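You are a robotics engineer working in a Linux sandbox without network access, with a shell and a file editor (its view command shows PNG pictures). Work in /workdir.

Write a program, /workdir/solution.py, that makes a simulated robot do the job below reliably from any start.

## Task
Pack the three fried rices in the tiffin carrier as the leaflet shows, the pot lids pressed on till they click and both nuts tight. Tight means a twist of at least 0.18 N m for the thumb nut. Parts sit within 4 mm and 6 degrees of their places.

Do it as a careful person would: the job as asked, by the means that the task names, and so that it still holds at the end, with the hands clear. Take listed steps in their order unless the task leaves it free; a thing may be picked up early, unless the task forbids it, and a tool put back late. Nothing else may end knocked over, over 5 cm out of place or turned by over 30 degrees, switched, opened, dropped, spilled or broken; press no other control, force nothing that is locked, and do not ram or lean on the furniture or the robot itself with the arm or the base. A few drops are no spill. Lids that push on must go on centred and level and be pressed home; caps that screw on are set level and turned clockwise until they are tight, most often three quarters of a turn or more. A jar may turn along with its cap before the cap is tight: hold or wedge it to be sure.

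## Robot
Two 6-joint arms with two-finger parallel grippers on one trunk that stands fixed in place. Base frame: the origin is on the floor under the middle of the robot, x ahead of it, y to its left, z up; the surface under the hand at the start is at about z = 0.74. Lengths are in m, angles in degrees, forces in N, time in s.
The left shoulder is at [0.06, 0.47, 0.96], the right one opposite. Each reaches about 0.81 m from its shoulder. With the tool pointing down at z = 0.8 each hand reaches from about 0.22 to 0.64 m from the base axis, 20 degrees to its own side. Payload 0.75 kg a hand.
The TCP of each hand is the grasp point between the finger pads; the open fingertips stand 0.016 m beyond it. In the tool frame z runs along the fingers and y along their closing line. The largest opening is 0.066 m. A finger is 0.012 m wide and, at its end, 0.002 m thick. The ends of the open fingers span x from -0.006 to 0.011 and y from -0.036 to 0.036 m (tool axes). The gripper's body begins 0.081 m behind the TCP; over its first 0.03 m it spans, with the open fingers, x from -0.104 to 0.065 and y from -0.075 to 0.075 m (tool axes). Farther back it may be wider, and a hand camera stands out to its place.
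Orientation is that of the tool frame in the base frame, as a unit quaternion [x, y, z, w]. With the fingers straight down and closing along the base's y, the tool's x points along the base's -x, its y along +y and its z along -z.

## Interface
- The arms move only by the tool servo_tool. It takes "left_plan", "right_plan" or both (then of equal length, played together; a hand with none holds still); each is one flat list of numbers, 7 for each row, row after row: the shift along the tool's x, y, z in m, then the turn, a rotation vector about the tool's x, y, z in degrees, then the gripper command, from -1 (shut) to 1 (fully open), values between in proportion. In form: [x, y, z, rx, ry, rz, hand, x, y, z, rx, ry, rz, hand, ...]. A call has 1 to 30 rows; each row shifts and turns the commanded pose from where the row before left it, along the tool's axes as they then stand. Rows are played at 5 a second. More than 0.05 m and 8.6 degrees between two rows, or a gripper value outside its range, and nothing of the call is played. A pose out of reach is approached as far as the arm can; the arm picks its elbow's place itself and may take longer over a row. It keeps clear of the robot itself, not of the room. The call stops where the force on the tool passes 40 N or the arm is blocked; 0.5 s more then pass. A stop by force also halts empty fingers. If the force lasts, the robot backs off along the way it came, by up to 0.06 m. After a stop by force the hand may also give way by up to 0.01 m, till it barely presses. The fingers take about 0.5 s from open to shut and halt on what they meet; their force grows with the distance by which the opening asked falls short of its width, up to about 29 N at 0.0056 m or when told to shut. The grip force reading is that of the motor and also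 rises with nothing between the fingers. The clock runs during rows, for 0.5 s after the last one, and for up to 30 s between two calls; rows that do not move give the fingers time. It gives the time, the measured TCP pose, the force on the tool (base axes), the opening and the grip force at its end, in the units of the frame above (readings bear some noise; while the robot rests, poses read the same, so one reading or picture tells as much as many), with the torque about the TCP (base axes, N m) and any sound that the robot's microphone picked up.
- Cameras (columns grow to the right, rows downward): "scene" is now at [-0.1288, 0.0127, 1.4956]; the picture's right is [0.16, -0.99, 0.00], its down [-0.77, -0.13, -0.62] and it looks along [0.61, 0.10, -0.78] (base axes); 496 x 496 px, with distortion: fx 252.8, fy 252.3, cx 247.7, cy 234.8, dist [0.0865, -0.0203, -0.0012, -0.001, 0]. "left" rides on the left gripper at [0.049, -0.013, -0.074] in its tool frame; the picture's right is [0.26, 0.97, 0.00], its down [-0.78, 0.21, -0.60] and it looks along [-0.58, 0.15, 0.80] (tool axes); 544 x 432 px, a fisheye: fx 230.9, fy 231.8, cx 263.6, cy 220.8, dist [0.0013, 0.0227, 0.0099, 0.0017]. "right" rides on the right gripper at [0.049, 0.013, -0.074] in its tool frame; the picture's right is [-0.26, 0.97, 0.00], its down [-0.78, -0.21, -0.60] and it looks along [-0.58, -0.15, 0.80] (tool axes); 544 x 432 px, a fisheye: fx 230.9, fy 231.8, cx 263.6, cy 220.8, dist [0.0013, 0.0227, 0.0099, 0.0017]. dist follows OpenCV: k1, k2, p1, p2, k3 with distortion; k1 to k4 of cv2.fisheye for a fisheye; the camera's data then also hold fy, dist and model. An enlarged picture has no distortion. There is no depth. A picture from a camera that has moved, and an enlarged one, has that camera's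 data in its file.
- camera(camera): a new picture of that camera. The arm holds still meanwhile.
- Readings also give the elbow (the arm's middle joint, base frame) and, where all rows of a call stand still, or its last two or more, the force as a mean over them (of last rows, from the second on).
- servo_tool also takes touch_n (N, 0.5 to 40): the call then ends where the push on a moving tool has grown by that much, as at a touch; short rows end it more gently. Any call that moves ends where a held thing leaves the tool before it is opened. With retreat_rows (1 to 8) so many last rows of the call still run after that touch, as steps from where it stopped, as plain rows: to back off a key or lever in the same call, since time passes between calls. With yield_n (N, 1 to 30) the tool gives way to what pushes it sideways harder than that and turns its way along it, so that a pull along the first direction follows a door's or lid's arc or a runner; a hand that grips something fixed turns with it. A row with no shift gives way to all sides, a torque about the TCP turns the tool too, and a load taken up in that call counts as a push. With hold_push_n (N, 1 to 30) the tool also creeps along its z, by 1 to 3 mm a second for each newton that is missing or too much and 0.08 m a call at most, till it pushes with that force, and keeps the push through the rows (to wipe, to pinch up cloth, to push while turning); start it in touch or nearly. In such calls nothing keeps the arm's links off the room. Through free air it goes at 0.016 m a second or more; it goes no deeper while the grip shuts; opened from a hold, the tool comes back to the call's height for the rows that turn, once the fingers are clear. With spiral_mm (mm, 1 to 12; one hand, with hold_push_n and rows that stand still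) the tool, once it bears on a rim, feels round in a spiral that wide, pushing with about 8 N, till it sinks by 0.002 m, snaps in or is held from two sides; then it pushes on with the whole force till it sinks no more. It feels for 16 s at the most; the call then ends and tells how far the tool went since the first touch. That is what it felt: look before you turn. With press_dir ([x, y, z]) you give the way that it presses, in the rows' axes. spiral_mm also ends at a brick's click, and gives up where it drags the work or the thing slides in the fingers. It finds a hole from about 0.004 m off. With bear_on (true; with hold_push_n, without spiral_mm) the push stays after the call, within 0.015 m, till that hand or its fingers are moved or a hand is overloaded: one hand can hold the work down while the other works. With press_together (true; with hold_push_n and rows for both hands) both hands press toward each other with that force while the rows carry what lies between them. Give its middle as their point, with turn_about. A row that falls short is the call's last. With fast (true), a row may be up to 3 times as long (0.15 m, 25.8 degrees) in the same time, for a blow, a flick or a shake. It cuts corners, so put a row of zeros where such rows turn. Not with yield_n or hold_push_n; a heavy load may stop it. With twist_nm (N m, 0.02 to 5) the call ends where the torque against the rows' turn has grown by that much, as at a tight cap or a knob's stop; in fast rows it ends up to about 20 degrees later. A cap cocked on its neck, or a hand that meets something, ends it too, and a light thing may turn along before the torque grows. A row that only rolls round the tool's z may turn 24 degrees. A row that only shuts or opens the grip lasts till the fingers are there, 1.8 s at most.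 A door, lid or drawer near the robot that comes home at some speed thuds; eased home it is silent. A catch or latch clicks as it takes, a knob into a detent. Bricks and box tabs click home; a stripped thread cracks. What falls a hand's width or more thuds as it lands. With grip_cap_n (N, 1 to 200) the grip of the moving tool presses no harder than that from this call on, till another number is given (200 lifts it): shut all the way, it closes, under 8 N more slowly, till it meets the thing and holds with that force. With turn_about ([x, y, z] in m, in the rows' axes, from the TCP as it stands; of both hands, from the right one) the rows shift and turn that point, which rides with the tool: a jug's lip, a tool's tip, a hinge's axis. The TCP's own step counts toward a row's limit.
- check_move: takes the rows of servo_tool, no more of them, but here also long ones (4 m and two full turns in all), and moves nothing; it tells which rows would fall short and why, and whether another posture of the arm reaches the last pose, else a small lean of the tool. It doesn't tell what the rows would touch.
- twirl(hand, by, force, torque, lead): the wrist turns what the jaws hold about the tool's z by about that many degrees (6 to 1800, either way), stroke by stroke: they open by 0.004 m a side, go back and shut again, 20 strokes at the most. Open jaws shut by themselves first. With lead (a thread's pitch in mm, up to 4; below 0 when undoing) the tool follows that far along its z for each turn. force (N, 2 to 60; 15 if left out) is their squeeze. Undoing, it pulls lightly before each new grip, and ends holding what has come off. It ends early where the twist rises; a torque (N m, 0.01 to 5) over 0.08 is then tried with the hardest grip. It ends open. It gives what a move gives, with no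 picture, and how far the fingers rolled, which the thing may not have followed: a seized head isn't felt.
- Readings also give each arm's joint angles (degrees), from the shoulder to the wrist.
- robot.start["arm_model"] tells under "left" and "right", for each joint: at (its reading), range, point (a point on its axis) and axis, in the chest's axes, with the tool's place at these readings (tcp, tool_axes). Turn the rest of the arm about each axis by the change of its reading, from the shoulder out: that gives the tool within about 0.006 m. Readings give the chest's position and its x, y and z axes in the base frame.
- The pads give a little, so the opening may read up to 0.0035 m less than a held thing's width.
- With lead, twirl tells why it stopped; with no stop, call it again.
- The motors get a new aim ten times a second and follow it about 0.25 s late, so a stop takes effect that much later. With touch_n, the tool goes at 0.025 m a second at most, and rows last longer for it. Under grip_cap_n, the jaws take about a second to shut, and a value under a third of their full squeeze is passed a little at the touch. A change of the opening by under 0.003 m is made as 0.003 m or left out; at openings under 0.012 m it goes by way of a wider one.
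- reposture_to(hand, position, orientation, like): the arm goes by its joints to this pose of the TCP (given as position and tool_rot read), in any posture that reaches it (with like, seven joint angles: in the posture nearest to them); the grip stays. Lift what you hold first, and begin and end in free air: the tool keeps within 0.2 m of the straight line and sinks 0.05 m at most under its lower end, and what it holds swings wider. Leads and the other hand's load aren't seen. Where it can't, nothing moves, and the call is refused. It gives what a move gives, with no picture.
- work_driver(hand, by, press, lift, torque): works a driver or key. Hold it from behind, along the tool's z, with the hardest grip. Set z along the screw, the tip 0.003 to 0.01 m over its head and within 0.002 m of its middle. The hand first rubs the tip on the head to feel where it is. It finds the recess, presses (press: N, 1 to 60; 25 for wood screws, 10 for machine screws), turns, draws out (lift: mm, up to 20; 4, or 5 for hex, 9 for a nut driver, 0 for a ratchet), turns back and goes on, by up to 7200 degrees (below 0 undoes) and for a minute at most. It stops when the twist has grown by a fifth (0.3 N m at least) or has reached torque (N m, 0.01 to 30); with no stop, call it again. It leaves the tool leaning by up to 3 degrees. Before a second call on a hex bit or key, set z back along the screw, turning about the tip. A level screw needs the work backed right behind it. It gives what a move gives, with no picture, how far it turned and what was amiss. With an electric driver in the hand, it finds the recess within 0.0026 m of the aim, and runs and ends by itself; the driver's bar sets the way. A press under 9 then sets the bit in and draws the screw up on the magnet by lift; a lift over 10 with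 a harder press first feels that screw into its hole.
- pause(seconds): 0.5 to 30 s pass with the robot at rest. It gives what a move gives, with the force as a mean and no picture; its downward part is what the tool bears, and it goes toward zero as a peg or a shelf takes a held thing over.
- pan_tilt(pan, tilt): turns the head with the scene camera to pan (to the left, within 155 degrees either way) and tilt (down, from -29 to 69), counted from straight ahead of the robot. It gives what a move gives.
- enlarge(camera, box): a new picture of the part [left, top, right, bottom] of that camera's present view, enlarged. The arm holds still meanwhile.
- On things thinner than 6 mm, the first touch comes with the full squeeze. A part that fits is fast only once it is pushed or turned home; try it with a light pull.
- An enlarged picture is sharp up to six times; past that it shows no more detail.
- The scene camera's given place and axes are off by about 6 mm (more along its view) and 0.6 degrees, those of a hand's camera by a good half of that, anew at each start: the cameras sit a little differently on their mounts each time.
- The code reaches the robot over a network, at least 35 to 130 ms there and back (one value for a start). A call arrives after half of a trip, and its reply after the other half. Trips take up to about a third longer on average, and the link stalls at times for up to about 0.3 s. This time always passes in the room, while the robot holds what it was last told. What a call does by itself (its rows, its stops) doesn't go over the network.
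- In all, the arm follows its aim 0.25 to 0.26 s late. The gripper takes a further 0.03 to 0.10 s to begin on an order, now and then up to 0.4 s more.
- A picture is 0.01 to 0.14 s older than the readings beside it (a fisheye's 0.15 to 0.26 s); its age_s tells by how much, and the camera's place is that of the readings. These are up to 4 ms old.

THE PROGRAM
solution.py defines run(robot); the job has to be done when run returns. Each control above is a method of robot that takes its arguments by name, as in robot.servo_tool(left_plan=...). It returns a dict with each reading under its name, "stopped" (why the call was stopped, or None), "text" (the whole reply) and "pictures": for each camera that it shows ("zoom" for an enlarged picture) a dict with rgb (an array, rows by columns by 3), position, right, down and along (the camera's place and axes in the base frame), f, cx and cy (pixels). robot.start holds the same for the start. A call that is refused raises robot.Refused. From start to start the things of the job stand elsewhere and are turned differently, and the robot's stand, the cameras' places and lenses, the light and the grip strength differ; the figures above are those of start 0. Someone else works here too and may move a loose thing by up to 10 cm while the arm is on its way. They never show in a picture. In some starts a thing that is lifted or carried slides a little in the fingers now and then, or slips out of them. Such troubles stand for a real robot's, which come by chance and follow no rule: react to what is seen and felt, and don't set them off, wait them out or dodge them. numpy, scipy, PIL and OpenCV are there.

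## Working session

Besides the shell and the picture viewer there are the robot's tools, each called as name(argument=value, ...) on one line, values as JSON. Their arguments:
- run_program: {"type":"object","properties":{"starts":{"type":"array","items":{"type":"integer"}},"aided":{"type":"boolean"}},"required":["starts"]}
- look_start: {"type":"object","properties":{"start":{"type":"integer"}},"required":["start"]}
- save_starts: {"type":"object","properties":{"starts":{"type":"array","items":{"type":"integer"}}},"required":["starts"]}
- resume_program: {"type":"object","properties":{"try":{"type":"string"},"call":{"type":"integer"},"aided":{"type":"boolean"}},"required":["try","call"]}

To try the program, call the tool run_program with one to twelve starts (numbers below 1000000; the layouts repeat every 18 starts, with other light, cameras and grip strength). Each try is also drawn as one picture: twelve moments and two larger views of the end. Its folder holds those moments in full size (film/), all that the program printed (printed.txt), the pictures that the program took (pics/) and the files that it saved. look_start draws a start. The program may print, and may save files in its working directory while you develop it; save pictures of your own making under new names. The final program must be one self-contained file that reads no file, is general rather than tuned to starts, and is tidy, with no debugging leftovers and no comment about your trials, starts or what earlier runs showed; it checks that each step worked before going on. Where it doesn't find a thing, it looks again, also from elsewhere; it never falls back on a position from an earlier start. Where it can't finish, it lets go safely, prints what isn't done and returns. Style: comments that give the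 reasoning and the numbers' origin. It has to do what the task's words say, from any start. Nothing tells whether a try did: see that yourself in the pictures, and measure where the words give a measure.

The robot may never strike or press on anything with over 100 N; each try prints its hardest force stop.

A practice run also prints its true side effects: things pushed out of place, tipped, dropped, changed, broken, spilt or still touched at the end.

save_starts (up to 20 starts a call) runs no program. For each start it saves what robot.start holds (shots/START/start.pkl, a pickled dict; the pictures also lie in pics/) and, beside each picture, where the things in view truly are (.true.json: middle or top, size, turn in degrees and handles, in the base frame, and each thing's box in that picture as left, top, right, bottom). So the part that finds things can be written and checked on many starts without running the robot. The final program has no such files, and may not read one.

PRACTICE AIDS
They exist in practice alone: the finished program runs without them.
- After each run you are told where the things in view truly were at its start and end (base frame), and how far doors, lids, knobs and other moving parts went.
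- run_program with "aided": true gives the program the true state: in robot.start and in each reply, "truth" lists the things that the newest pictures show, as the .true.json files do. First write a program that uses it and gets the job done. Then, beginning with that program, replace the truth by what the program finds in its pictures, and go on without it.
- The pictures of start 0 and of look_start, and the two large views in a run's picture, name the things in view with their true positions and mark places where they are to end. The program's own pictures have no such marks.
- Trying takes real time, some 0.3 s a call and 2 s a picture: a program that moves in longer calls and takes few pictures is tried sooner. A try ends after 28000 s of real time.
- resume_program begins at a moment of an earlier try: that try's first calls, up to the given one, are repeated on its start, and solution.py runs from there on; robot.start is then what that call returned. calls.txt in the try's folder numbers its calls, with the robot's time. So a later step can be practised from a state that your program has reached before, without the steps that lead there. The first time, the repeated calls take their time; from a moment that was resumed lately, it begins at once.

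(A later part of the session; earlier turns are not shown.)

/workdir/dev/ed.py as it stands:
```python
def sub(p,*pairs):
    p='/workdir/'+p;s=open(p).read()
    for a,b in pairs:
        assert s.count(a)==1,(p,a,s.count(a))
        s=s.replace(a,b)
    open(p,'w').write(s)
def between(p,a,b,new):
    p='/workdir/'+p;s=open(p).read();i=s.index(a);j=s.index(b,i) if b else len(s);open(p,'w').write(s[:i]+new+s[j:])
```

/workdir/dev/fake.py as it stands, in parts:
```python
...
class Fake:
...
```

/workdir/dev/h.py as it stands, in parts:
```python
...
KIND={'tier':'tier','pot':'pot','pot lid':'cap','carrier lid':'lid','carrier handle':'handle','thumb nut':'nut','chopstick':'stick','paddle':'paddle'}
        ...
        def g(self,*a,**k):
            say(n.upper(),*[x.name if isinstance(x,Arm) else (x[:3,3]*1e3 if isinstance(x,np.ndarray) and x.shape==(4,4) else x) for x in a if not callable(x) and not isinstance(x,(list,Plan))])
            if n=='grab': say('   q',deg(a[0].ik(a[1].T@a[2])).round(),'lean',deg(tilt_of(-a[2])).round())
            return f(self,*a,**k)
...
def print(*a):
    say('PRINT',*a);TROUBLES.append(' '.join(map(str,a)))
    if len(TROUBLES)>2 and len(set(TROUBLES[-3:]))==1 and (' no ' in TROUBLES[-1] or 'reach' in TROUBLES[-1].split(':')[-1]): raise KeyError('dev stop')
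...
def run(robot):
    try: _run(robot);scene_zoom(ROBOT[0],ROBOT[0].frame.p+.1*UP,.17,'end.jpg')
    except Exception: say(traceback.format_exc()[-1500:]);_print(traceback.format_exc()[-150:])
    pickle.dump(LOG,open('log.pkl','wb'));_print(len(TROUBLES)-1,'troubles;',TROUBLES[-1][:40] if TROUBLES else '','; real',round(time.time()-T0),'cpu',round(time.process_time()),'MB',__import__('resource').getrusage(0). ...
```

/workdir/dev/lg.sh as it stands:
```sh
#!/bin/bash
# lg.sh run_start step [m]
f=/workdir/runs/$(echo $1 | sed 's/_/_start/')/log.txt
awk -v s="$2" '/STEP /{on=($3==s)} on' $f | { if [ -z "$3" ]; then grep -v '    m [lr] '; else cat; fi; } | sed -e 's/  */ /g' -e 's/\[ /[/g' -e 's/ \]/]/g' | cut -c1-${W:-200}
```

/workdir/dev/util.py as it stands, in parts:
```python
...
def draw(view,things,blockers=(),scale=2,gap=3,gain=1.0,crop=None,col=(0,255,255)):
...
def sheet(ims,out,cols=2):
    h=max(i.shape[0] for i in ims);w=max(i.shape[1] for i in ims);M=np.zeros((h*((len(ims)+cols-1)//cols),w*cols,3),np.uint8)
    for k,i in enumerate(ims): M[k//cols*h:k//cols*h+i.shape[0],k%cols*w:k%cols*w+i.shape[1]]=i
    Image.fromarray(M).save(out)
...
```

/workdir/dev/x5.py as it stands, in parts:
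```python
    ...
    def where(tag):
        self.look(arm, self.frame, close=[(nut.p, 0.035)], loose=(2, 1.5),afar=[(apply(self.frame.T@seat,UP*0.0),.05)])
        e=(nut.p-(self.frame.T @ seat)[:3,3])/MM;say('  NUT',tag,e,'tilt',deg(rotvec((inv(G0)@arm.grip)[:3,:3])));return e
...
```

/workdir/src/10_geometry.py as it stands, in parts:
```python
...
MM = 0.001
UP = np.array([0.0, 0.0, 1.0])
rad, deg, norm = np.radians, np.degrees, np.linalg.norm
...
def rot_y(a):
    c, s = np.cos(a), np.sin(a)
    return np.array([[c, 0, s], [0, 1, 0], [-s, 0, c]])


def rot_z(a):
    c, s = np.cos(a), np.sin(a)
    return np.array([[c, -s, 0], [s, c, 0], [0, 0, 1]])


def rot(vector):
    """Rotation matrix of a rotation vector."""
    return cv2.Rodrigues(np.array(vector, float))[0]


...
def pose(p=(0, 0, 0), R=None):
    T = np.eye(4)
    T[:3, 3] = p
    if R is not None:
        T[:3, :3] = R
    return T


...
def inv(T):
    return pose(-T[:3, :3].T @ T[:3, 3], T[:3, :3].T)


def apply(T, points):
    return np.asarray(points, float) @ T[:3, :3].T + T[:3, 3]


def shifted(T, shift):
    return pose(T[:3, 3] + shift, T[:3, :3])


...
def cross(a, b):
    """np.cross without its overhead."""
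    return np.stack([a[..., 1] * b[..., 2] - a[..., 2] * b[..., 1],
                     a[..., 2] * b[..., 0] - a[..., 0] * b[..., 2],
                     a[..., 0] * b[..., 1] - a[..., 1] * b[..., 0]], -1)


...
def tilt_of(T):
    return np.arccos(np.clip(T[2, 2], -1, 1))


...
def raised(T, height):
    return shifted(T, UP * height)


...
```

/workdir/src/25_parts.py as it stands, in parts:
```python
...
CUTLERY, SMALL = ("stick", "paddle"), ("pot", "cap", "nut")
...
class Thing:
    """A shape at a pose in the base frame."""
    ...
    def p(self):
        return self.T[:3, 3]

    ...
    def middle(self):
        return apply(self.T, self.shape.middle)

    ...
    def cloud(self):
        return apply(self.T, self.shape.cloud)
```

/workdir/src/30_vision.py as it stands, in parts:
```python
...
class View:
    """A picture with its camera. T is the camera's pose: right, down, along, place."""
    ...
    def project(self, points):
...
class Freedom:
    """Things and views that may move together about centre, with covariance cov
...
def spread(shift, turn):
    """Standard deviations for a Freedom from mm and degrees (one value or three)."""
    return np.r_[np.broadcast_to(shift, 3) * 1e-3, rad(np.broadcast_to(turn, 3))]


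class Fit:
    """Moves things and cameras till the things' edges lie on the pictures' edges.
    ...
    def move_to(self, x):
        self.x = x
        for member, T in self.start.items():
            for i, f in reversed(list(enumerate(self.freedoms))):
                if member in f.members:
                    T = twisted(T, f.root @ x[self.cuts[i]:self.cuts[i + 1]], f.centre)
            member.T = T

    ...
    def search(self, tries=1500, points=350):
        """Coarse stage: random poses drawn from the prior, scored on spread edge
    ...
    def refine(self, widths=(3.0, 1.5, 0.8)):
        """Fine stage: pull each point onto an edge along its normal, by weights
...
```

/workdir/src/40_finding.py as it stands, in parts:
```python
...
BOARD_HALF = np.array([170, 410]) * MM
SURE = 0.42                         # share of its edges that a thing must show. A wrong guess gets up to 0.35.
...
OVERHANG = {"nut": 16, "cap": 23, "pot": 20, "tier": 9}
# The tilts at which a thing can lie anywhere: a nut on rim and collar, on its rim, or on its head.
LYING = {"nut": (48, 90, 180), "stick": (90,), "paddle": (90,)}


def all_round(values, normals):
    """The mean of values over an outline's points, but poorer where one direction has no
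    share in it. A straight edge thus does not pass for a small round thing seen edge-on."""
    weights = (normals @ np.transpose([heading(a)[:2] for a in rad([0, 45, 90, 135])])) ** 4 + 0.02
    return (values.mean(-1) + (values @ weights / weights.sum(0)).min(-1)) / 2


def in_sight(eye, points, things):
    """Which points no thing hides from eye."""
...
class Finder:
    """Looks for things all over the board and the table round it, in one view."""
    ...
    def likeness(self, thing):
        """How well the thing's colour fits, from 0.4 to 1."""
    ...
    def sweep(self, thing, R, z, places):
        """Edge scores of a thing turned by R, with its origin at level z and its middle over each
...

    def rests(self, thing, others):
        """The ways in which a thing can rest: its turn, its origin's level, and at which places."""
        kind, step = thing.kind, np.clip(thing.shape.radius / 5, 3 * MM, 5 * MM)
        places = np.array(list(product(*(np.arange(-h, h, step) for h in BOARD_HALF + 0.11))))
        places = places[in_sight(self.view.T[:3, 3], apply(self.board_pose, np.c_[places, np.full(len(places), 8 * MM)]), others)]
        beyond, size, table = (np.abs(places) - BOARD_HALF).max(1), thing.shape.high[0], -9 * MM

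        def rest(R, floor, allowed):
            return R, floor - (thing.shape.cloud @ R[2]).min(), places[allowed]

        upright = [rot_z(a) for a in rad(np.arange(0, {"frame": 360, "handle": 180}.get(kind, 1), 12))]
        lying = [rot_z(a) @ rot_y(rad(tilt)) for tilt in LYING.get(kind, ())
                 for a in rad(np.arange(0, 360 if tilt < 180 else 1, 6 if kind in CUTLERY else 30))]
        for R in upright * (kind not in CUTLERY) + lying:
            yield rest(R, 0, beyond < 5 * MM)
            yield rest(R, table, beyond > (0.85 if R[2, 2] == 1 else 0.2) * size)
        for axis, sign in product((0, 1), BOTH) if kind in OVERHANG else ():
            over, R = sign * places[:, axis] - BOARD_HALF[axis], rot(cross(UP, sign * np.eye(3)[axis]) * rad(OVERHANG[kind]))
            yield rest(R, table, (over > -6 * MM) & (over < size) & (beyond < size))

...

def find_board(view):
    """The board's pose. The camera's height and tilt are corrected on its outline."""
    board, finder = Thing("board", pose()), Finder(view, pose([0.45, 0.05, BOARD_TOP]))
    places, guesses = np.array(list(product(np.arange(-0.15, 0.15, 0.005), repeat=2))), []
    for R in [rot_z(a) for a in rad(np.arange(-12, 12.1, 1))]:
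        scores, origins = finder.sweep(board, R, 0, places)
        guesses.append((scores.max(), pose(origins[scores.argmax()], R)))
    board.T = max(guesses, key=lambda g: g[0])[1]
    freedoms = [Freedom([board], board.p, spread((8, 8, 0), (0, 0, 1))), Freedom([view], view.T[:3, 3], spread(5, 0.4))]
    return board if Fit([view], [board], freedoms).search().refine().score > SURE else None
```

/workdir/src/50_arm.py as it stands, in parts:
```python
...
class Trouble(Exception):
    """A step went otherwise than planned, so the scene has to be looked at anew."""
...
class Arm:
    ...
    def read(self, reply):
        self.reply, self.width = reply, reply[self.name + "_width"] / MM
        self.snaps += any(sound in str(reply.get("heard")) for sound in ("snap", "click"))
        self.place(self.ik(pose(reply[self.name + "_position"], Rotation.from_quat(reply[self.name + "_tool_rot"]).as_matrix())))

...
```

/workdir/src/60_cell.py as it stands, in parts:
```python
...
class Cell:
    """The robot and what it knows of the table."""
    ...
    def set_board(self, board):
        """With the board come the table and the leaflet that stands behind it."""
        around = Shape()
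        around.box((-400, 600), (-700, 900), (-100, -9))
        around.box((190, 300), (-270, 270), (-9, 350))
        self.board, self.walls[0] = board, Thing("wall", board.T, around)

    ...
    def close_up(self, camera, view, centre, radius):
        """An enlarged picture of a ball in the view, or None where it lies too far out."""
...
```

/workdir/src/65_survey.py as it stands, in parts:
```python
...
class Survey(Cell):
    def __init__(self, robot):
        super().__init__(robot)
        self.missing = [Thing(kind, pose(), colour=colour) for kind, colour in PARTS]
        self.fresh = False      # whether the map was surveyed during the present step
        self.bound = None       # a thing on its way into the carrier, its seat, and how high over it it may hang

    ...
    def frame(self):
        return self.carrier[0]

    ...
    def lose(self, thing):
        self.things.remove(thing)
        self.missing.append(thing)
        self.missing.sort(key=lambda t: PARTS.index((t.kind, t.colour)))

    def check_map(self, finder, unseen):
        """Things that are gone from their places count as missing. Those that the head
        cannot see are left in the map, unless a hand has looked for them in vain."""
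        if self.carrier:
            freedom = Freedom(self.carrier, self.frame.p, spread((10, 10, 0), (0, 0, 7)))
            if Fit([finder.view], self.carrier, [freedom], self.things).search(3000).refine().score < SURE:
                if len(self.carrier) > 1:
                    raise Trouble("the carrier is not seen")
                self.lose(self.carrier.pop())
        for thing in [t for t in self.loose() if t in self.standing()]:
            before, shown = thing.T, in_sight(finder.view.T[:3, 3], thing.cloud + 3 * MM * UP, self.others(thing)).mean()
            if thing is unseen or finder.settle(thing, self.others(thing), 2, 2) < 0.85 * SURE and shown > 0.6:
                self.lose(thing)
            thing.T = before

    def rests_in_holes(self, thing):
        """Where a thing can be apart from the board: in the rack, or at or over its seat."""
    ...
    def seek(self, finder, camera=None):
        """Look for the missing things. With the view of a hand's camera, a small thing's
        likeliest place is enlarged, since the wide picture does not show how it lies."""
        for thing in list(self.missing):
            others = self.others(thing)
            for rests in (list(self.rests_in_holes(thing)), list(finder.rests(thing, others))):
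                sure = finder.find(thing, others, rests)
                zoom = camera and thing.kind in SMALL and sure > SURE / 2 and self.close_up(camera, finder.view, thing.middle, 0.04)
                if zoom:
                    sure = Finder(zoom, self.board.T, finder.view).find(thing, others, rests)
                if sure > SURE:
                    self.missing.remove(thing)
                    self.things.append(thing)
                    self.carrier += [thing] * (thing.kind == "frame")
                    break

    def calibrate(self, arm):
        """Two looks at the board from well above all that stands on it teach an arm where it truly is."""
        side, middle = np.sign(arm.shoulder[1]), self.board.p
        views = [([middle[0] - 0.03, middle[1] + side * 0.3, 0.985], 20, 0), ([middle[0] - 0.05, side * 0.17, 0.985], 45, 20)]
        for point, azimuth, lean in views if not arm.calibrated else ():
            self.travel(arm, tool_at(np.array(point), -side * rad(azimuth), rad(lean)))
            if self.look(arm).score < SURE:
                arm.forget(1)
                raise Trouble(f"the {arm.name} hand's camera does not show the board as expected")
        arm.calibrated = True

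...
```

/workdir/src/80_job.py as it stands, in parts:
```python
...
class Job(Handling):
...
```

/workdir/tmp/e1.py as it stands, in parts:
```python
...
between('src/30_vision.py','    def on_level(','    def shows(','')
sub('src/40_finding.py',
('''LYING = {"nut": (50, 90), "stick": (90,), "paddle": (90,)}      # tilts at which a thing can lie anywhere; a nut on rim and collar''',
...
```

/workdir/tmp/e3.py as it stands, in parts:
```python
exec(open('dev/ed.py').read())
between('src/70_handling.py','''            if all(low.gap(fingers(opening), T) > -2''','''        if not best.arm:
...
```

```bash
cd /workdir; sed -n 1,125p runs/017_start63/log.txt | grep -v "   m [lr] " | sed 's/  */ /g' | cut -c1-150 | head -90; grep -h "nut" runs/017_start63/printed.txt | head; cat dev/top.py | head -30; ls runs/017_start63 | grep -v "^L"; ls shots
```

```text
[0] STEP 0 finding the parts
[0] SURVEY
[12] find frame 0.74 [550.3 21.1 749. ] y-0 t0
[12] find red tier 0.64 [632.1 340.3 749. ] y87 t0
[12] find yellow tier 0.79 [ 502.5 -279. 749. ] y-1 t0
[12] find green tier 0.69 [417.1 392. 749. ] y7 t0
[12] find lid 0.74 [ 408.3 -143. 749. ] y-0 t0
[12] find handle 0.78 [ 578.6 -129.2 749. ] y90 t0
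[12] find stick 0.76 [ 644.1 -235.1 749. ] y-0 t0
[12] find stick 0.76 [ 642.8 -285.1 749. ] y-1 t0
[12] find paddle 0.60 [ 640.1 -334.9 749. ] y-11 t0
[12] find red pot 0.48 [461.6 182.3 749. ] y-1 t0
[12] find yellow pot 0.53 [524.6 213.5 749. ] y-0 t0
[12] find green pot 0.57 [575.1 148.5 749. ] y-1 t0
[12] find cap 0.96 [373.1 56.6 749. ] y0 t0
[12] find cap 0.91 [438.4 66. 749. ] y-1 t0
[12] find cap 0.80 [335.1 118.2 747.7] y2 t22
[12] find nut 0.82 [ 416.1 -380.4 740.3] y-4 t2
[49] L1 l sc0.67 d[ 7.1 -2.7 1.5][1.7 3.1 0.7]
[52] L2 l sc0.70 d[ 1.4 2. -1.1][-0.2 0.8 -0. ]
[63] L3 r sc0.80 d[ 4. -11.3 1.7][ 0.2 2.7 -2.2]
[67] L4 r sc0.81 d[-1.2 -1.2 -0.7][ 0.1 -0.1 0. ]
[77] L5 r sc0.74 d[ 0.7 -0.3 -0.6][ 0.1 0.2 -0.1]
[98] L6 l sc0.65 d[ 2.2 -2.9 0.1][ 0.4 -0.1 -0. ]
[98] find nut 0.23 [283.5 501.1 743.9] y179 t35
[122] L7 r sc0.79 d[0.2 0.5 1. ][-0.1 -0.3 0.2]
[122] find nut 0.12 [303.1 9. 740. ] y-2 t0
[145] L8 l sc0.65 d[-0.7 0.6 1.4][-0.2 0.2 -0. ]
[164] L9 l sc0.68 d[-0.1 1.7 0.2][0.2 0.2 0. ]
[164] find nut 0.45 [302.8 380.2 753.6] y26 t93
[164] find nut 0.18 [299.1 381.3 753.5] y29 t92
[187] L10 r sc0.68 d[ 0.9 1.4 -0.7][-0. 0.1 -0. ]
[187] find nut 0.12 [550.2 400.2 749. ] y1 t0
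[209] L11 l sc0.66 d[ 0.1 -1.6 -1.2][ 0.1 -0.1 -0.1]
[209] find nut 0.25 [564.8 155.9 753.9] y53 t43
[209] find nut 0.19 [569.8 169.5 749. ] y-1 t0
[233] L12 r sc0.81 d[-0.4 -1.1 -0.2][0.2 0.2 0. ]
[233] find nut 0.21 [ 737.1 -355.6 753. ] y49 t90
[233] cpu 134 missing [nut]
[233] STEP 1 bringing the frame within reach
[233] SET_ASIDE cap [381.1 182.8 749. ]
[233] GRAB left cap [ 1.7 -3. 18. ] [0. 0. 1.]
[233] q [-53. 48. 72. -0. 60. 7.] lean 0.0
[260] L13 l sc0.70 d[-0.5 -1.6 1.1][-0.3 0.1 -0.1] | cap 0.85/93 [-0.6 0.3 0.6] y-0.0 t0.0
[260] L14 l sc0.70 d[-0.1 0.4 -0.7][0. 0. 0.] | cap 0.85/96 [ 0. -0.1 0.2] y-0.0 t0.0
[268] L15 l sc0.69 d[ 0.6 -0.7 0.1][-0.2 -0.1 0. ] | held 0.79/91 [-0.2 0.3 0.6] [-0.4 1.7 0. ] @[-178.5 37. 21.6] t2.4
[268] PUT_DOWN left [381.1 182.8 749. ]
[272] L16 l sc0.71 d[ 0.2 -0.2 0.1][0. 0. 0.] | held 0.76/90 [-0.2 0.2 0.4] [-0.4 2.2 -0. ] @[-168.7 158. 32.6] t1.1
[276] LET_GO left
[278] L17 l sc0.69 d[-0.6 0.2 -0.1][ 0. 0.1 -0. ] | cap 0.83/92 [ 0.1 -0.3 0.7] y0.0 t0.0
[278] SET_ASIDE cap [421.6 242.5 749. ]
[278] GRAB left cap [ 0.5 -0.5 19.1] [0. 0. 1.]
[278] q [-47. 48. 73. 0. 49. -2.] lean 10.0
[281] L18 l sc0.59 d[-0.8 0.9 0.4][0.1 0.2 0. ] | cap 0.04/85 [ -0.7 -13.7 0.1] y-0.2 t0.0
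[281] L19 l sc0.60 d[ 1.1 -0.9 0.2][-0.3 -0.3 -0. ] | cap 0.08/72 [31.9 -6.8 0.9] y0.0 t0.0
[281] PRINT bringing the frame within reach: the cap is not seen where it was
[281] FREE_HANDS
[284] SURVEY cap
[292] LOSE cap
[292] find cap 0.93 [415.9 -20.5 749. ] y-1 t0
[313] L20 r sc0.74 d[ 0.4 -0.8 0.3][ 0.1 -0.1 -0.1]
[334] L21 l sc0.65 d[ 0.2 0.7 -0.3][0.5 0.3 0.1]
[358] L22 r sc0.79 d[-0.5 0.3 0.5][-0.3 -0. 0.1]
[358] find nut 0.13 [309.7 26.6 752.9] y-136 t89
[384] L23 l sc0.64 d[0.2 0.4 1.1][-0.1 -0.1 0. ]
[384] find nut 0.04 [ 505.5 -224.1 762.1] y117 t91
[413] L24 l sc0.68 d[ 0.9 -0.2 -1.1][-0.2 -0.1 0.1]
[413] find nut 0.03 [358.2 170.2 762.5] y-69 t92
[443] L25 r sc0.68 d[ 0.7 1. -0.7][ 0.2 0. -0. ]
[443] find nut 0.15 [ 231.5 -106.8 753.4] y51 t92
[482] L26 l sc0.65 d[-1.1 -1. 0.3][ 0.2 -0. -0.1]
[482] find nut 0.38 [ 339.5 -415.8 746.5] y116 t50
[520] L27 r sc0.81 d[-0.2 -0.8 -0.2][ 0. 0.1 -0.1]
[520] cpu 157 missing [nut]
[520] SET_ASIDE cap [ 387.1 -257.2 749. ]
[520] GRAB right cap [ 0.5 0.5 19.1] [0. 0. 1.]
[520] q [52. 51. 65. -2. 53. 8.] lean 10.0
3 troubles; the left nut: no way to bring the nut to ; real 4412 cpu 768 MB 238
exec(open('/workdir/dev/fake.py').read())
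def top(c,extra=(),label=''):
    im=np.full((250,470,3),255,np.uint8);px=lambda P:np.c_[235-(P[:,1]-c.board.p[1])*520,125-(P[:,0]-c.board.p[0])*520].astype(np.int32)
    for t in c.things+list(extra):
        col={'red':(220,0,0),'yellow':(200,170,0),'green':(0,150,0)}.get(t.colour,(0,0,255) if t in extra else (0,0,0))
        cv2.polylines(im,[cv2.convexHull(px(t.cloud))],True,col,1)
        if getattr(t,'tilt',0)>3:cv2.putText(im,str(t.tilt),tuple(px(t.p[None])[0]),0,.35,(255,0,255))
    cv2.polylines(im,[cv2.convexHull(px(c.board.cloud[c.board.shape.cloud[:,2]>0]))],True,(90,90,90),1)
    cv2.putText(im,label,(2,14),0,.5,(0,0,0));return im
if __name__=='__main__':
    Cell.find_mount=staticmethod(lambda arm,v:0);ims=[]
    for st in range(18):
        r=Fake(st);c=Job(r);tr=r.start['truth']
        for f in glob.glob(f'/workdir/shots/{st}/pics/*.true.json'):
            tr+=[t for t in json.load(open(f))['things'] if not any(t['centre']==u['centre'] for u in tr)]
        truth_world(c,tr);ims.append(top(c,[Thing('frame',at(410,10,749))],f"{st} nuts{len(c.loose('nut'))}"))
    sheet(ims,'/workdir/tmp/a.png',3)
P1.jpg
P2.jpg
P3.jpg
P4.jpg
calls.txt
film
film.png
log.pkl
log.txt
pano1.pkl
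pano2.pkl
pano3.pkl
pano4.pkl
pics
printed.txt
solution.py
0
1
10
11
111
12
13
14
147
15
16
17
2
21
3
39
4
41
5
57
59
6
7
75
8
9
93
```

```bash
cd /workdir; python - <<'E'
from PIL import Image
import json,glob
a=Image.open('runs/017_start63/P1.jpg');print(a.size)
b=Image.open('runs/017_start63/L027.jpg');c=Image.open('runs/017_start63/L005.jpg');print(b.size)
a=a.resize((1400,int(1400*a.size[1]/a.size[0])))
im=Image.new('RGB',(1420,a.size[1]+b.size[1]));im.paste(a,(0,0));im.paste(b,(0,a.size[1]));im.paste(c,(710,a.size[1]));im.save('tmp/a.jpg',quality=88)
for f in glob.glob('shots/9/pics/*.true.json'):
    for t in json.load(open(f))['things']:
        if 'nut' in t['name']: print(f,t)
E
```

```text
(2322, 954)
(707, 562)
shots/9/pics/000_scene.true.json {'name': 'thumb nut', 'centre': [0.334, -0.386, 0.752], 'size': [0.027, 0.027, 0.014], 'yaw': 29.0, 'tilt': 51, 'foot_top_z': [0.733, 0.771], 'box': [339, 265, 345, 271]}
shots/9/pics/000_scene.true.json {'name': 'thumb nut', 'centre': [0.407, -0.368, 0.756], 'size': [0.027, 0.027, 0.014], 'yaw': -93.0, 'tilt': 0, 'foot_top_z': [0.749, 0.763], 'box': [331, 250, 338, 257]}
shots/9/pics/000_right.true.json {'name': 'thumb nut', 'centre': [0.334, -0.386, 0.752], 'size': [0.027, 0.027, 0.014], 'yaw': 29.0, 'tilt': 51, 'foot_top_z': [0.733, 0.771], 'box': [132, 106, 148, 128]}
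shots/9/pics/000_right.true.json {'name': 'thumb nut', 'centre': [0.407, -0.368, 0.756], 'size': [0.027, 0.027, 0.014], 'yaw': -93.0, 'tilt': 0, 'foot_top_z': [0.749, 0.763], 'box': [157, 147, 178, 167]}
shots/9/pics/000_left.true.json {'name': 'thumb nut', 'centre': [0.334, -0.386, 0.752], 'size': [0.027, 0.027, 0.014], 'yaw': 29.0, 'tilt': 51, 'foot_top_z': [0.733, 0.771]}
shots/9/pics/000_left.true.json {'name': 'thumb nut', 'centre': [0.407, -0.368, 0.756], 'size': [0.027, 0.027, 0.014], 'yaw': -93.0, 'tilt': 0, 'foot_top_z': [0.749, 0.763]}
```

View /workdir/tmp/a.jpg

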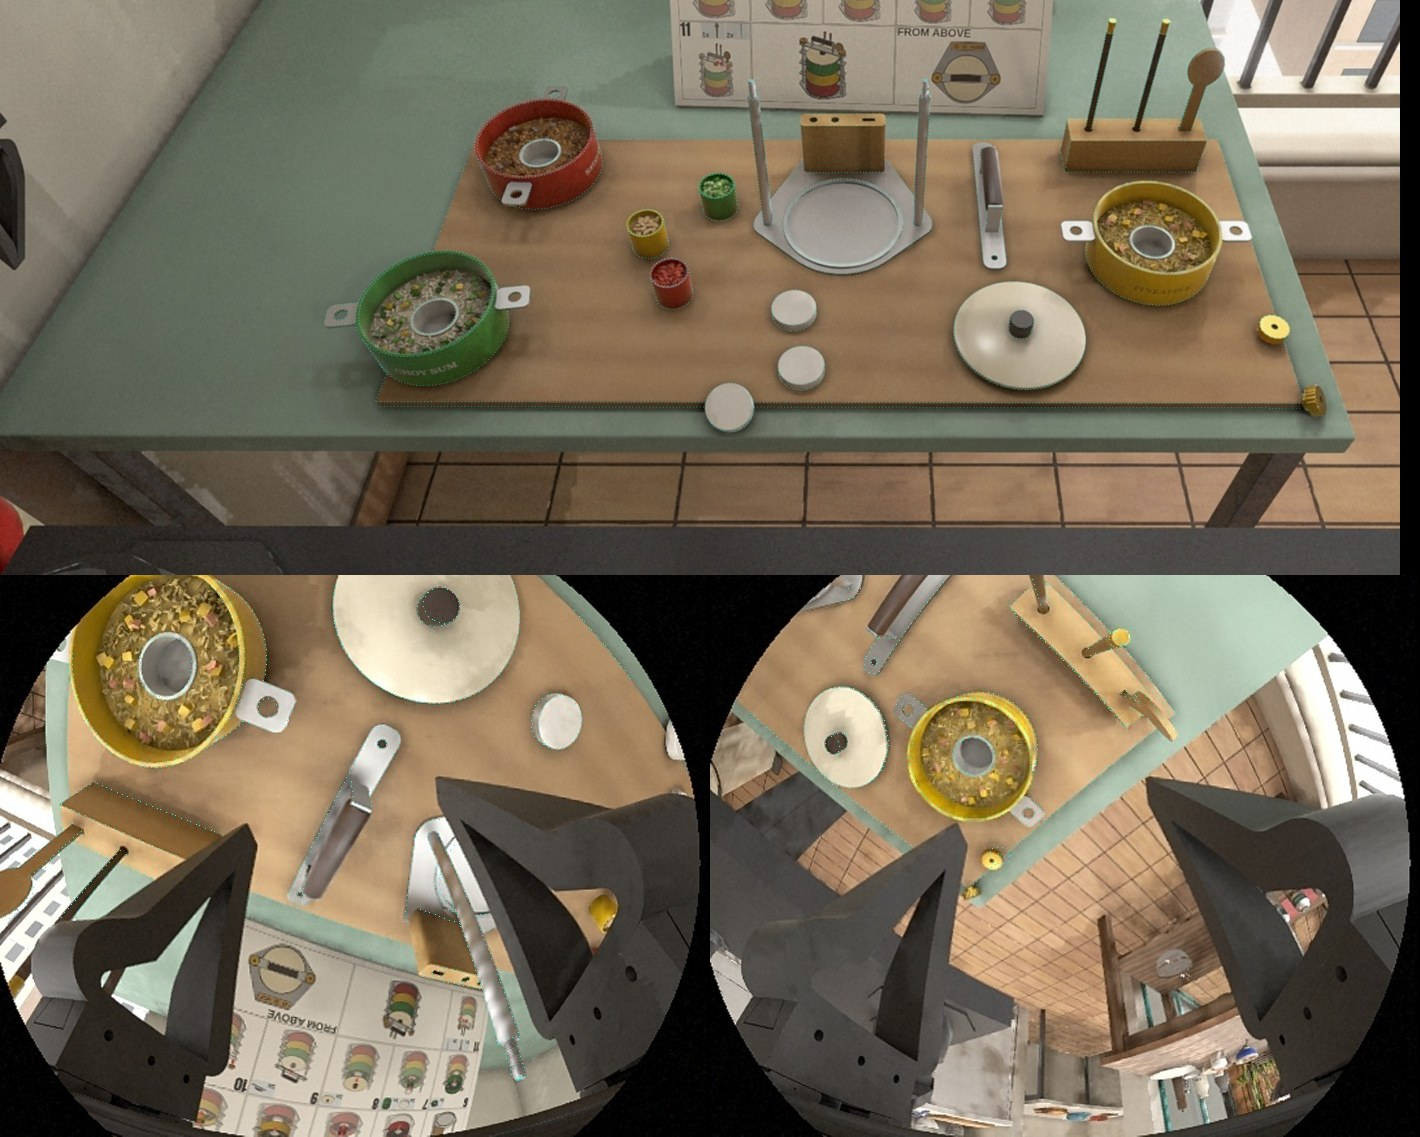

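```bash
cd /workdir; cat dev/f4.py | head -40; cat dev/env.py; cat dev/util.py; ls runs/*/pano*.pkl | wc -l; ls runs/017_*/pano*.pkl | tr '\n' ' '; W=150 dev/lg.sh 017_56 2 | grep -v "^\S* L[0-9]* . sc[0-9.]* d[^|]*$" | head -50
```

```text
exec(open('/workdir/dev/env.py').read());exec(open('/workdir/dev/bundle.py').read());import kin
D=dict(ax=.0077,ay=.0002,az=.016,bx=-.0005,by=.0002,bz=.015,b2x=-.0011,b2y=.0002,cx=-.0197,cy=.0062,o0x=.0095,o0y=.0019,o1x=.0168,o1y=.0177,h0x=.002,h0y=.002,h1x=-.014,h1y=.0064,k0x=.002,k0y=.002,k1x=.0075,k1y=.005)
D.update(cx=-.022)
WS=[]
def build(d):
    d=type('D',(),d);S={}
    for w in WS:
        s=S[w]=Shape(.00049)
        for k in(-1,1):
            P=lambda x,y,z:[x,k*(w/2+y),z]
            s.line(P(d.ax,d.ay,d.az),P(d.bx,d.by,d.bz));s.line(P(d.b2x,d.b2y,.014),P(d.cx,d.cy,-.045));s.line(P(d.o0x,d.o0y,.016),P(d.o1x,d.o1y,-.02));s.line(P(d.h0x,d.h0y,-.004),P(d.h1x,d.h1y,-.045));s.line(P(d.k0x,d.k0y,-.004),P(d.k1x,d.k1y,-.032))
    return S
groups=[]
def add(pics,name):
    views=[];sets=[];things=[]
    for p,w,M in pics:
        v=View(p);v.T=M.copy();w=round(w,4);t=Thing('g',None,pose());t.kind=w
        if w not in WS:WS.append(w)
        views.append(v);things.append(t);sets.append(([v],[t],[]))
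    groups.append(dict(things=things,sets=sets,views=views,M=M,name=name,freedoms=lambda:[Freedom(views,views[0].T[:3,3],spread(5,.35))]))
for st in(2,6,10,14):
    if st==10:continue
    log=pickle.load(open(f'/workdir/runs/006_start{st}/log.pkl','rb'))
    for h in('left','right'):
        M=inv(kin.pose(log[0][3],h))@View(log[0][3]['pictures'][h]).T
        add([(list(r['pictures'].values())[0],k['read'][h+'_width'],M) for tag,cl,cr,r,k in log if tag=='fzoom' and k['h']==h and k['read'][h+'_width']>.01],(st,h))
for st in range(18):
    r=pickle.load(open(f'/workdir/shots/{st}/start.pkl','rb'))
    for h in('left','right'): add([(r['pictures'][h],r[h+'_width'],inv(kin.pose(r,h))@View(r['pictures'][h]).T)],(st,h))
S=build(D)
for G in groups:
    for t in G['things']:t.shape=S[t.kind]
    fr=G['freedoms']();G['fr']=fr;G['all']=Fit([],[],fr);best=None
    for x0 in((0,0,0),(-5,0,0),(5,0,0),(0,-5,0),(0,5,0),(0,0,-6),(0,0,6)):
        G['all'].move_to(np.zeros(6));f=Fit(G['views'][:1],G['things'][:1],fr);f.move_to(np.linalg.solve(fr[0].root,np.r_[x0,0,0,0]*1e-3));f.search(800).refine()
        if best is None or f.score-.003*f.x@f.x>best[0]:best=(f.score-.003*f.x@f.x,f.x,f.score)
    G['score']=best[2];G['all'].move_to(best[1])
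    for v in G['views']:v._maps={}
print(np.round([G['score'] for G in groups],2))
use=[G for G in groups if G['score']>.4]
import glob as _g
for _f in sorted(_g.glob('/workdir/src/*.py')): exec(compile(open(_f).read(),_f,'exec'))
exec(open('/workdir/dev/util.py').read())
import glob,json,pickle,time,sys,os
from PIL import Image
def load_pic(path):
    p=json.load(open(path[:-4]+'.json'));p['rgb']=np.array(Image.open(path).convert('RGB'));return p
def draw(view,things,blockers=(),scale=2,gap=3,gain=1.0,crop=None,col=(0,255,255)):
    f=Fit([view],things,[],blockers);f.pick(gap)
    im=cv2.resize(np.clip(view.rgb*float(gain),0,255).astype(np.uint8),None,fx=scale,fy=scale,interpolation=cv2.INTER_CUBIC)
    for v,o,uv,n,J in f.linearise():
        for u in ((uv+.5)*scale).astype(int):
            if 0<=u[1]<im.shape[0] and 0<=u[0]<im.shape[1]: im[u[1]-(scale>2):u[1]+1,u[0]-(scale>2):u[0]+1]=col
    if crop is not None:
        c=(np.array(crop)*scale).astype(int);im=im[max(c[1],0):c[3],max(c[0],0):c[2]]
    return im
def sheet(ims,out,cols=2):
    h=max(i.shape[0] for i in ims);w=max(i.shape[1] for i in ims);M=np.zeros((h*((len(ims)+cols-1)//cols),w*cols,3),np.uint8)
    for k,i in enumerate(ims): M[k//cols*h:k//cols*h+i.shape[0],k%cols*w:k%cols*w+i.shape[1]]=i
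    Image.fromarray(M).save(out)
np.set_printoptions(precision=4,suppress=True,linewidth=170)
KIND={'tier':'tier','pot':'pot','pot lid':'cap','carrier lid':'lid','carrier handle':'handle','thumb nut':'nut','chopstick':'stick','paddle':'paddle'}
def world(truth,tilted=False):
    th=[]
    for t in truth:
        k=KIND.get(t['name']) or KIND.get(t['name'].split()[-1])
        if k and (t['tilt']<3 or tilted):
            yaw=t['yaw']+90
            th.append(Thing(k,pose([*t['centre'][:2],.749],rot_z(rad(yaw))),colour=t['name'].split()[0] if k in('tier','pot') else None))
    lid=[t for t in th if t.kind=='lid'][0].p
    B=np.array([lid[0]+.1,lid[1]+.165,.749])
    return th+[Thing('board',pose(B)),Thing('frame',pose(B+[.04,0,0]))]
181
runs/017_start165/pano1.pkl runs/017_start165/pano2.pkl runs/017_start54/pano1.pkl runs/017_start54/pano2.pkl runs/017_start54/pano3.pkl runs/017_start54/pano4.pkl runs/017_start54/pano5.pkl runs/017_start54/pano6.pkl runs/017_start54/pano7.pkl runs/017_start54/pano8.pkl runs/017_start56/pano1.pkl runs/017_start56/pano2.pkl runs/017_start56/pano3.pkl runs/017_start56/pano4.pkl runs/017_start56/pano5.pkl runs/017_start56/pano6.pkl runs/017_start56/pano7.pkl runs/017_start58/pano1.pkl runs/017_start58/pano2.pkl runs/017_start61/pano1.pkl runs/017_start61/pano2.pkl runs/017_start61/pano3.pkl runs/017_start61/pano4.pkl runs/017_start61/pano5.pkl runs/017_start61/pano6.pkl runs/017_start61/pano7.pkl runs/017_start62/pano1.pkl runs/017_start62/pano2.pkl runs/017_start62/pano3.pkl runs/017_start62/pano4.pkl runs/017_start62/pano5.pkl runs/017_start62/pano6.pkl runs/017_start62/pano7.pkl runs/017_start62/pano8.pkl runs/017_start63/pano1.pkl runs/017_start63/pano2.pkl runs/017_start63/pano3.pkl runs/017_start63/pano4.pkl runs/017_start65/pano1.pkl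 runs/017_start65/pano2.pkl runs/017_start65/pano3.pkl runs/017_start65/pano4.pkl runs/017_start65/pano5.pkl runs/017_start65/pano6.pkl runs/017_start65/pano7.pkl runs/017_start65/pano8.pkl runs/017_start65/pano9.pkl runs/017_start67/pano1.pkl runs/017_start67/pano2.pkl runs/017_start67/pano3.pkl runs/017_start67/pano4.pkl runs/017_start67/pano5.pkl runs/017_start67/pano6.pkl runs/017_start67/pano7.pkl runs/017_start67/pano8.pkl runs/017_start67/pano9.pkl runs/017_start77/pano1.pkl runs/017_start77/pano10.pkl runs/017_start77/pano2.pkl runs/017_start77/pano3.pkl runs/017_start77/pano4.pkl runs/017_start77/pano5.pkl runs/017_start77/pano6.pkl runs/017_start77/pano7.pkl runs/017_start77/pano8.pkl runs/017_start77/pano9.pkl [216] STEP 2 the red tier
[216] FETCH red tier [0. 0. 4.] 0.158
[216] GRAB left red tier [-58.5 -0.7 48.1] [0. 0. 1.]
[216] q [-11. 35. 92. -12. 53. 92.] lean 10.0
[224] L26 l sc0.63 d[0.5 -0.2 -0.4][0.3 -0.1 -0.1] | red tier 0.65/430 [-0.4 -0.4 0.4] y-0.2 t0.2
[225] L27 l sc0.64 d[0.4 0.2 0.2][-0.1 0.1 0.1] | red tier 0.67/439 [0.2 0.2 -0.1] y0.0 t0.3
[231] L28 l sc0.66 d[-0.7 -0.2 -0.3][0.1 -0.1 -0.1] | held 0.67/413 [-0.3 1.4 -1.] [0.4 0.4 1.6] @[175.2 337.7 14.6] t1.8
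[234] STOPPED stopped in row 6 (left hand): the held thing left the tool; the commanded pose is now the measured one
[234] PRINT the red tier: the left arm: stopped in row 6 (left hand): the held thing left the tool; the commanded pose is now the measured one
[234] FREE_HANDS
[235] LOSE red tier
[237] SURVEY None
[242] find red tier 0.06 [388.5 10.6 753.9] y175 t0
[242] find red tier 0.15 [512.9 361. 749.] y-1 t0
[260] find red tier 0.09 [395.7 4.6 881.9] y160 t0
[260] find red tier 0.16 [470.4 541.4 740.] y20 t0
[280] find red tier 0.11 [402.1 -155.6 749.] y137 t0
[297] find red tier 0.20 [410. -1.5 852.8] y157 t10
[297] find red tier 0.28 [501.1 346.3 749.] y-1 t0
[309] find red tier 0.17 [399.3 9.3 867.6] y84 t9
[309] find red tier 0.18 [531. -445. 750.2] y42 t11
[329] find red tier 0.11 [411.9 -480.4 740.] y11 t0
[345] find red tier 0.29 [395.4 0.9 850.2] y143 t7
[345] find red tier 0.21 [500.8 343.5 749.] y-2 t0
[365] find red tier 0.06 [397. 7.8 757.9] y97 t0
[365] find red tier 0.19 [431.8 -433.9 751.5] y173 t12
[392] find red tier 0.10 [384.8 4. 785.9] y-11 t0
[392] find red tier 0.14 [478.1 427.8 749.] y39 t0
[392] cpu 80 missing [red tier]
[392] PRINT the red tier: the red tier is not found
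[392] FREE_HANDS
[403] SURVEY None
[409] find red tier 0.06 [388.5 10.6 753.9] y19 t0
[409] find red tier 0.17 [522.3 363.7 749.] y168 t0
[440] find red tier 0.13 [379.7 14.2 863.3] y100 t8
[440] find red tier 0.22 [472. 489.9 753.4] y5 t14
[473] find red tier 0.10 [212.3 -458.3 740.] y-9 t0
[500] find red tier 0.20 [394.6 -0.7 865.9] y93 t7
[500] find red tier 0.25 [501.2 347.1 749.] y77 t0
[524] find red tier 0.14 [381.5 -2.8 882.5] y53 t8
[524] find red tier 0.50 [524.5 -527.5 740.] y7 t0
[524] cpu 93 missing []
[524] FETCH red tier [0. 0. 4.] 0.158
[524] GRAB right red tier [58.5 -0.7 48.1] [0. 0. 1.]
[524] q [-2. 45. 73. -11. 60. 87.] lean 10.0
[548] L41 r sc0.15 d[-0.8 -0.2 -0.7][-0.4 0.3 0.1] | red tier 0.15/417 [2.7 1.2 0.2] y-4.0 t0.1
[548] L42 r sc0.14 d[-0.1 0. -0.][0.1 0.1 -0.] | red tier 0.14/357 [5.7 -10.9 -0.1] y-2.6 t0.0
[548] PRINT the red tier: the red tier is not seen where it was
[548] FREE_HANDS
[552] SURVEY red tier
```

```bash
cd /workdir; python - <<'E'
exec(open('dev/ed.py').read())
between('src/40_finding.py','    def rests(self, thing, others):','def find_board','''    def rests(self, thing, others, leaning=False):
        """The ways in which a thing can rest: its turn, its origin's level, and at which places.
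        Those that are leaning, on a neighbour, are only tried for what has been dropped."""
        kind, step = thing.kind, np.clip(thing.shape.radius / 5, 3 * MM, 5 * MM)
        places = np.array(list(product(*(np.arange(-h - 0.06, h + 0.12, step) for h in BOARD_HALF))))
        places = places[in_sight(self.view.T[:3, 3], apply(self.board_pose, np.c_[places, np.full(len(places), 8 * MM)]), others)]
        beyond, size, table = (np.abs(places) - BOARD_HALF).max(1), thing.shape.high[0], -9 * MM

        def rest(R, floor, allowed):
            return R, floor - (thing.shape.cloud @ R[2]).min(), places[allowed]

        upright = [rot_z(a) for a in rad(np.arange(0, {"frame": 360, "handle": 180}.get(kind, 1), 12))]
        lying = [rot_z(a) @ rot_y(rad(tilt)) for tilt in (LEANING if leaning else LYING).get(kind, ())
                 for a in rad(np.arange(0, 360 if tilt < 180 else 1, {"stick": 6, "paddle": 6, "handle": 12}.get(kind, 30)))]
        for R in upright * (kind not in CUTLERY and not leaning) + lying:
            yield rest(R, 0, beyond < 5 * MM)
            yield rest(R, table, beyond > (0.85 if R[2, 2] == 1 else 0.2) * size)
        for axis, sign in product((0, 1), BOTH) if kind in OVERHANG and not leaning else ():
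            over, R = sign * places[:, axis] - BOARD_HALF[axis], rot(cross(UP, sign * np.eye(3)[axis]) * rad(OVERHANG[kind]))
            yield rest(R, table, (over > -6 * MM) & (over < size) & (beyond < size))

    def taken(self, thing, others):
        """Whether another small thing is known to lie there, which this one would be mistaken for."""
        return any(t.kind in ("cap", "nut", "stick") and norm(t.middle - thing.middle) < 20 * MM for t in others)

    def lift_out(self, thing):
        """One view cannot tell how far away a thing is. If it would stick in the board, it has to be nearer."""
        way = self.view.T[:3, 3] - thing.middle
        for _ in range(12):
            points = apply(inv(self.board_pose), thing.cloud)
            if ((np.abs(points[:, :2]) < BOARD_HALF - 3 * MM).all(1) & (points[:, 2] < -0.5 * MM)).any():
                thing.T = shifted(thing.T, way / way[2] * MM)

    def settle(self, thing, others, shift, turn):
        """Fit a thing from where it is thought to be. Returns how sure that is, from 0 to 1."""
        for share in (1, 0.3):
            floor, tilt = thing.cloud[:, 2].min(), 0 if thing.level else turn / 2
            freedom = Freedom([thing], thing.middle, share * spread((shift, shift, 0), (tilt, tilt, turn)))
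            fit = Fit([self.view], [thing], [freedom], others, gap=3).search(600).refine()
            thing.T = raised(thing.T, floor - thing.cloud[:, 2].min())
            self.lift_out(thing)
        return 0 if self.taken(thing, others) or fit.seen[thing] < 12 else all_round(fit.hit, fit.normals) * self.likeness(thing)

    def find(self, thing, others, rests):
        """Put the thing where it fits best among the others. Returns how sure that is."""
        guesses, results = [], [(0, thing.T)]
        for R, z, places in rests:
            scores, origins = self.sweep(thing, R, z, places)
            for _ in range(min(6, len(scores))):
                k = scores.argmax()
                thing.T = pose(origins[k], self.board_pose[:3, :3] @ R)
                if not self.taken(thing, others):
                    guesses.append((scores[k] * self.likeness(thing), thing.T, 3 if len(places) > 1 else 0.5))
                scores = np.where(norm(origins - origins[k], axis=1) < 0.015, -1, scores)
        for _, T, shift in sorted(guesses, key=lambda g: -g[0]):
            if len(results) <= 12 and sum(norm(T[:3, 3] - U[:3, 3]) < 0.025 for _, U in results[1:]) < 6:
                thing.T, thing.level = T, tilt_of(T) < rad(1)
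                results.append((self.settle(thing, others, shift, 8) - 0.02 * (not thing.level), thing.T))
        sure, thing.T = max(results, key=lambda r: r[0])
        thing.level = tilt_of(thing.T) < rad(1)
        if thing.kind == "tier" and sure > 0:       # so far only its round body has counted
            body, turns = thing.T, []
            for yaw in rad(np.arange(0, 180, 5)):
                thing.T = body @ pose(R=rot_z(yaw))
                turns.append((Fit([self.view], [thing], [], others, gap=2).refine((1.5,)).near, thing.T))
            thing.T = max(turns, key=lambda t: t[0])[1]
            sure = self.settle(thing, others, 1.5, 3)
        return sure

    def best(self, thing, others, groups):
        """Like find, with the best of some groups of rests."""
        sure, thing.T, thing.level = max(((self.find(thing, others, rests), thing.T, thing.level) for rests in groups), key=lambda f: f[0])
        return sure


''')
sub('src/40_finding.py',
('''LYING = {"nut": (48, 90, 180), "stick": (90,), "paddle": (90,)}
''','''LYING = {"nut": (48, 90, 180), "stick": (90,), "paddle": (90,)}
# Those at which a thing may come to rest after a fall.
LEANING = {"tier": (10, 20, 30), "lid": (10, 20, 30), "cap": (25, 45), "pot": (25, 90), "nut": (20,), "handle": (105,)}
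'''))
between('src/65_survey.py','        for thing in list(self.missing):\n            others','    def calibrate','''        for thing in list(self.missing):
            others = self.others(thing)
            groups = [list(self.rests_in_holes(thing)), list(finder.rests(thing, others))]
            groups += [list(finder.rests(thing, others, leaning=True))] * (thing in self.lost)
            sure = finder.best(thing, others, groups)
            zoom = camera and thing.kind in SMALL and sure > SURE / 2 and self.close_up(camera, finder.view, thing.middle, 0.04)
            if zoom:
                sure = Finder(zoom, self.board.T, finder.view).best(thing, others, groups)
            if sure > SURE:
                self.missing.remove(thing)
                self.things.append(thing)
                self.carrier += [thing] * (thing.kind == "frame")

''')
sub('src/65_survey.py',
('''        self.fresh = False      # whether''','''        self.lost = set()       # the things that have been found once and were gone later
        self.fresh = False      # whether'''),
('''        self.things.remove(thing)
''','''        self.things.remove(thing)
        self.lost.add(thing)
'''),
('''            freedom = Freedom(self.carrier, self.frame.p, spread((10, 10, 0), (0, 0, 7)))
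            if Fit([finder.view], self.carrier, [freedom], self.things).search(3000).refine().score < SURE:
                if len(self.carrier) > 1:
                    raise Trouble("the carrier is not seen")
                self.lose(self.carrier.pop())
''','''            fit = Fit([finder.view], self.carrier, [Freedom(self.carrier, self.frame.p, spread((10, 10, 0), (0, 0, 7)))], self.things)
            if fit.search(3000).refine().score < SURE:
                fit.move_to(0 * fit.x)      # a full carrier shows few of its edges; the hands will check its place
                if len(self.carrier) == 1:
                    self.lose(self.carrier.pop())
'''))
E
cat > dev/t12.py <<'E'
"""finder on stored panoramas: t12.py run:n[:kind,..] (n=1: first survey against the truth)"""
exec(open('/workdir/dev/fake.py').read());np.set_printoptions(precision=0,suppress=True)
Cell.find_mount=staticmethod(lambda arm,v:0)
_best=Finder.best
def best(s,t,o,g):
    t0=time.time();r=_best(s,t,o,g);t.sure=r;t.took=time.time()-t0;return r
Finder.best=best
ims=[]
for a in sys.argv[1:]:
    run,n,*ks=a.split(':');st=int(run.split('_')[1]);d=pickle.load(open(f'/workdir/runs/{run.replace("_","_start")}/pano{n}.pkl','rb'));v=View(d);r=Fake(st%18);c=Job(r)
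    if not d['things']:
        b=find_board(v);c.set_board(b);c.things.append(b);f=Finder(v,b.T);c.seek(f)
        tr=r.start['truth'];off=np.mean([[t for t in c.things if t.kind=='lid'][0].p[:2]-[u for u in tr if u['name']=='carrier lid'][0]['centre'][:2]],0);out=[]
        for t in c.things[2:]:
            u=min([u for u in tr if (KIND.get(u['name']) or KIND.get(u['name'].split()[-1]))==t.kind],key=lambda u:norm(u['centre'][:2]-t.middle[:2]));e=(t.middle[:2]-off-u['centre'][:2])*1e3
            if t.kind=='nut' or norm(e)>8 or abs(deg(tilt_of(t.T))-u['tilt'])>8: out.append(f"{t} {t.sure:.2f} {e} t{deg(tilt_of(t.T)):.0f}/{u['tilt']} z{t.p[2]*1e3:.0f}")
        print(a,'missing',[(t,round(t.sure,2)) for t in c.missing],*out,sep=' | ',flush=True)
    else:
        c.things=[]
        for k,col,T,lev,inc in d['things']:
            t=Thing(k,T,colour=col);t.level=lev;c.things.append(t);c.carrier+=[t]*inc
        c.carrier.sort(key=lambda t:t.kind!='frame');c.set_board([t for t in c.things if t.kind=='board'][0])
        for t in c.things:
            for m in c.missing:
                if (m.kind,m.colour)==(t.kind,t.colour): c.missing.remove(m);break
        f=Finder(v,c.board.T);c.check_map(f,None);c.lost|=set(c.missing);M=list(c.missing);c.seek(f)
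        print(a,*[f"{t} {t.sure:.2f} {t.p*1e3} t{deg(tilt_of(t.T)):.0f} {t.took:.0f}s" for t in M],sep=' | ',flush=True)
        for t in M:
            u=v.project(t.middle[None])[0];ims.append(draw(v,[t],c.things,2,4,crop=[u[0]-130,u[1]-110,u[0]+130,u[1]+110]))
if ims: sheet(ims,'/workdir/tmp/a.png',3)
E
ls runs/*/pano1.pkl | sed 's/runs.//;s/.pano1.pkl//;s/start//' | tr '\n' ' '; echo; (time python dev/t12.py 017_63:1 017_165:1 017_77:1) 2>&1 & python dev/t12.py 017_56:2 017_65:2 017_65:3 017_67:2 017_67:3 017_77:2; wait
```

```text
010_18 010_19 010_23 010_24 010_25 010_28 010_31 010_34 012_21 012_41 013_129 013_36 013_37 013_38 013_42 013_43 013_45 013_47 013_48 013_51 013_59 014_147 014_37 014_38 014_40 014_42 014_43 014_45 014_48 014_51 014_59 017_165 017_54 017_56 017_58 017_61 017_62 017_63 017_65 017_67 017_77 
017_56:2 | red tier 0.66 [489. 354. 772.] t25 22s
017_65:2 | yellow tier 0.85 [ 469. -213.  752.] t3 21s
017_65:3 | lid 0.75 [ 371. -152.  749.] t0 14s
017_67:2 | nut 0.80 [ 395. -134.  749.] t0 14s
017_67:3 | nut 0.26 [ 229. -331.  748.] t58 13s
017_63:1 | missing | [] | nut 0.76 [-2. -0.] t0/0 z749 | nut 0.58 [-1.  0.] t53/51 z747
017_77:2 | nut 0.53 [ 531. -311.  762.] t87 14s
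017_165:1 | missing | [] | nut 0.73 [-1.  0.] t0/0 z749 | nut 0.45 [ 90. 136.] t44/0 z754
017_77:1 | missing | [(nut, np.float64(0.22))] | nut 0.78 [ 1. -0.] t0/0 z749

real	4m17.031s
user	4m31.583s
sys	0m1.302s
```

```bash
cd /workdir; git status 2>/dev/null | head -1; grep -n "def best" src/40_finding.py; grep -n "find nut" runs/017_start165/log.txt | head -8 | cut -c1-120; ls -la tmp/a.png
```

```text
147:    def best(self, thing, others, groups):
20:[13]    find nut 0.72 [ 289.8 -347.5  749. ] y-0 t0
21:[13]    find nut 0.21 [229.2 284.7 762.9] y72 t94
33:[78]    find nut 0.54 [ 592.1 -348.7  753.5] y173 t92
34:[78]    find nut 0.45 [ 573.9 -346.4  753.1] y-6 t90
560:[1208]    find nut 0.17 [399.6  50.2 933.8] y-0 t0
561:[1208]    find nut 0.08 [ 610.9 -303.9  752.9] y-112 t89
564:[1242]    find nut 0.13 [420.6  74.6 933.8] y-3 t0
565:[1242]    find nut 0.11 [234.8  75.4 754.8] y177 t47
-rw-r--r-- 1 agent agent 1151989 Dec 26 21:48 tmp/a.png
```

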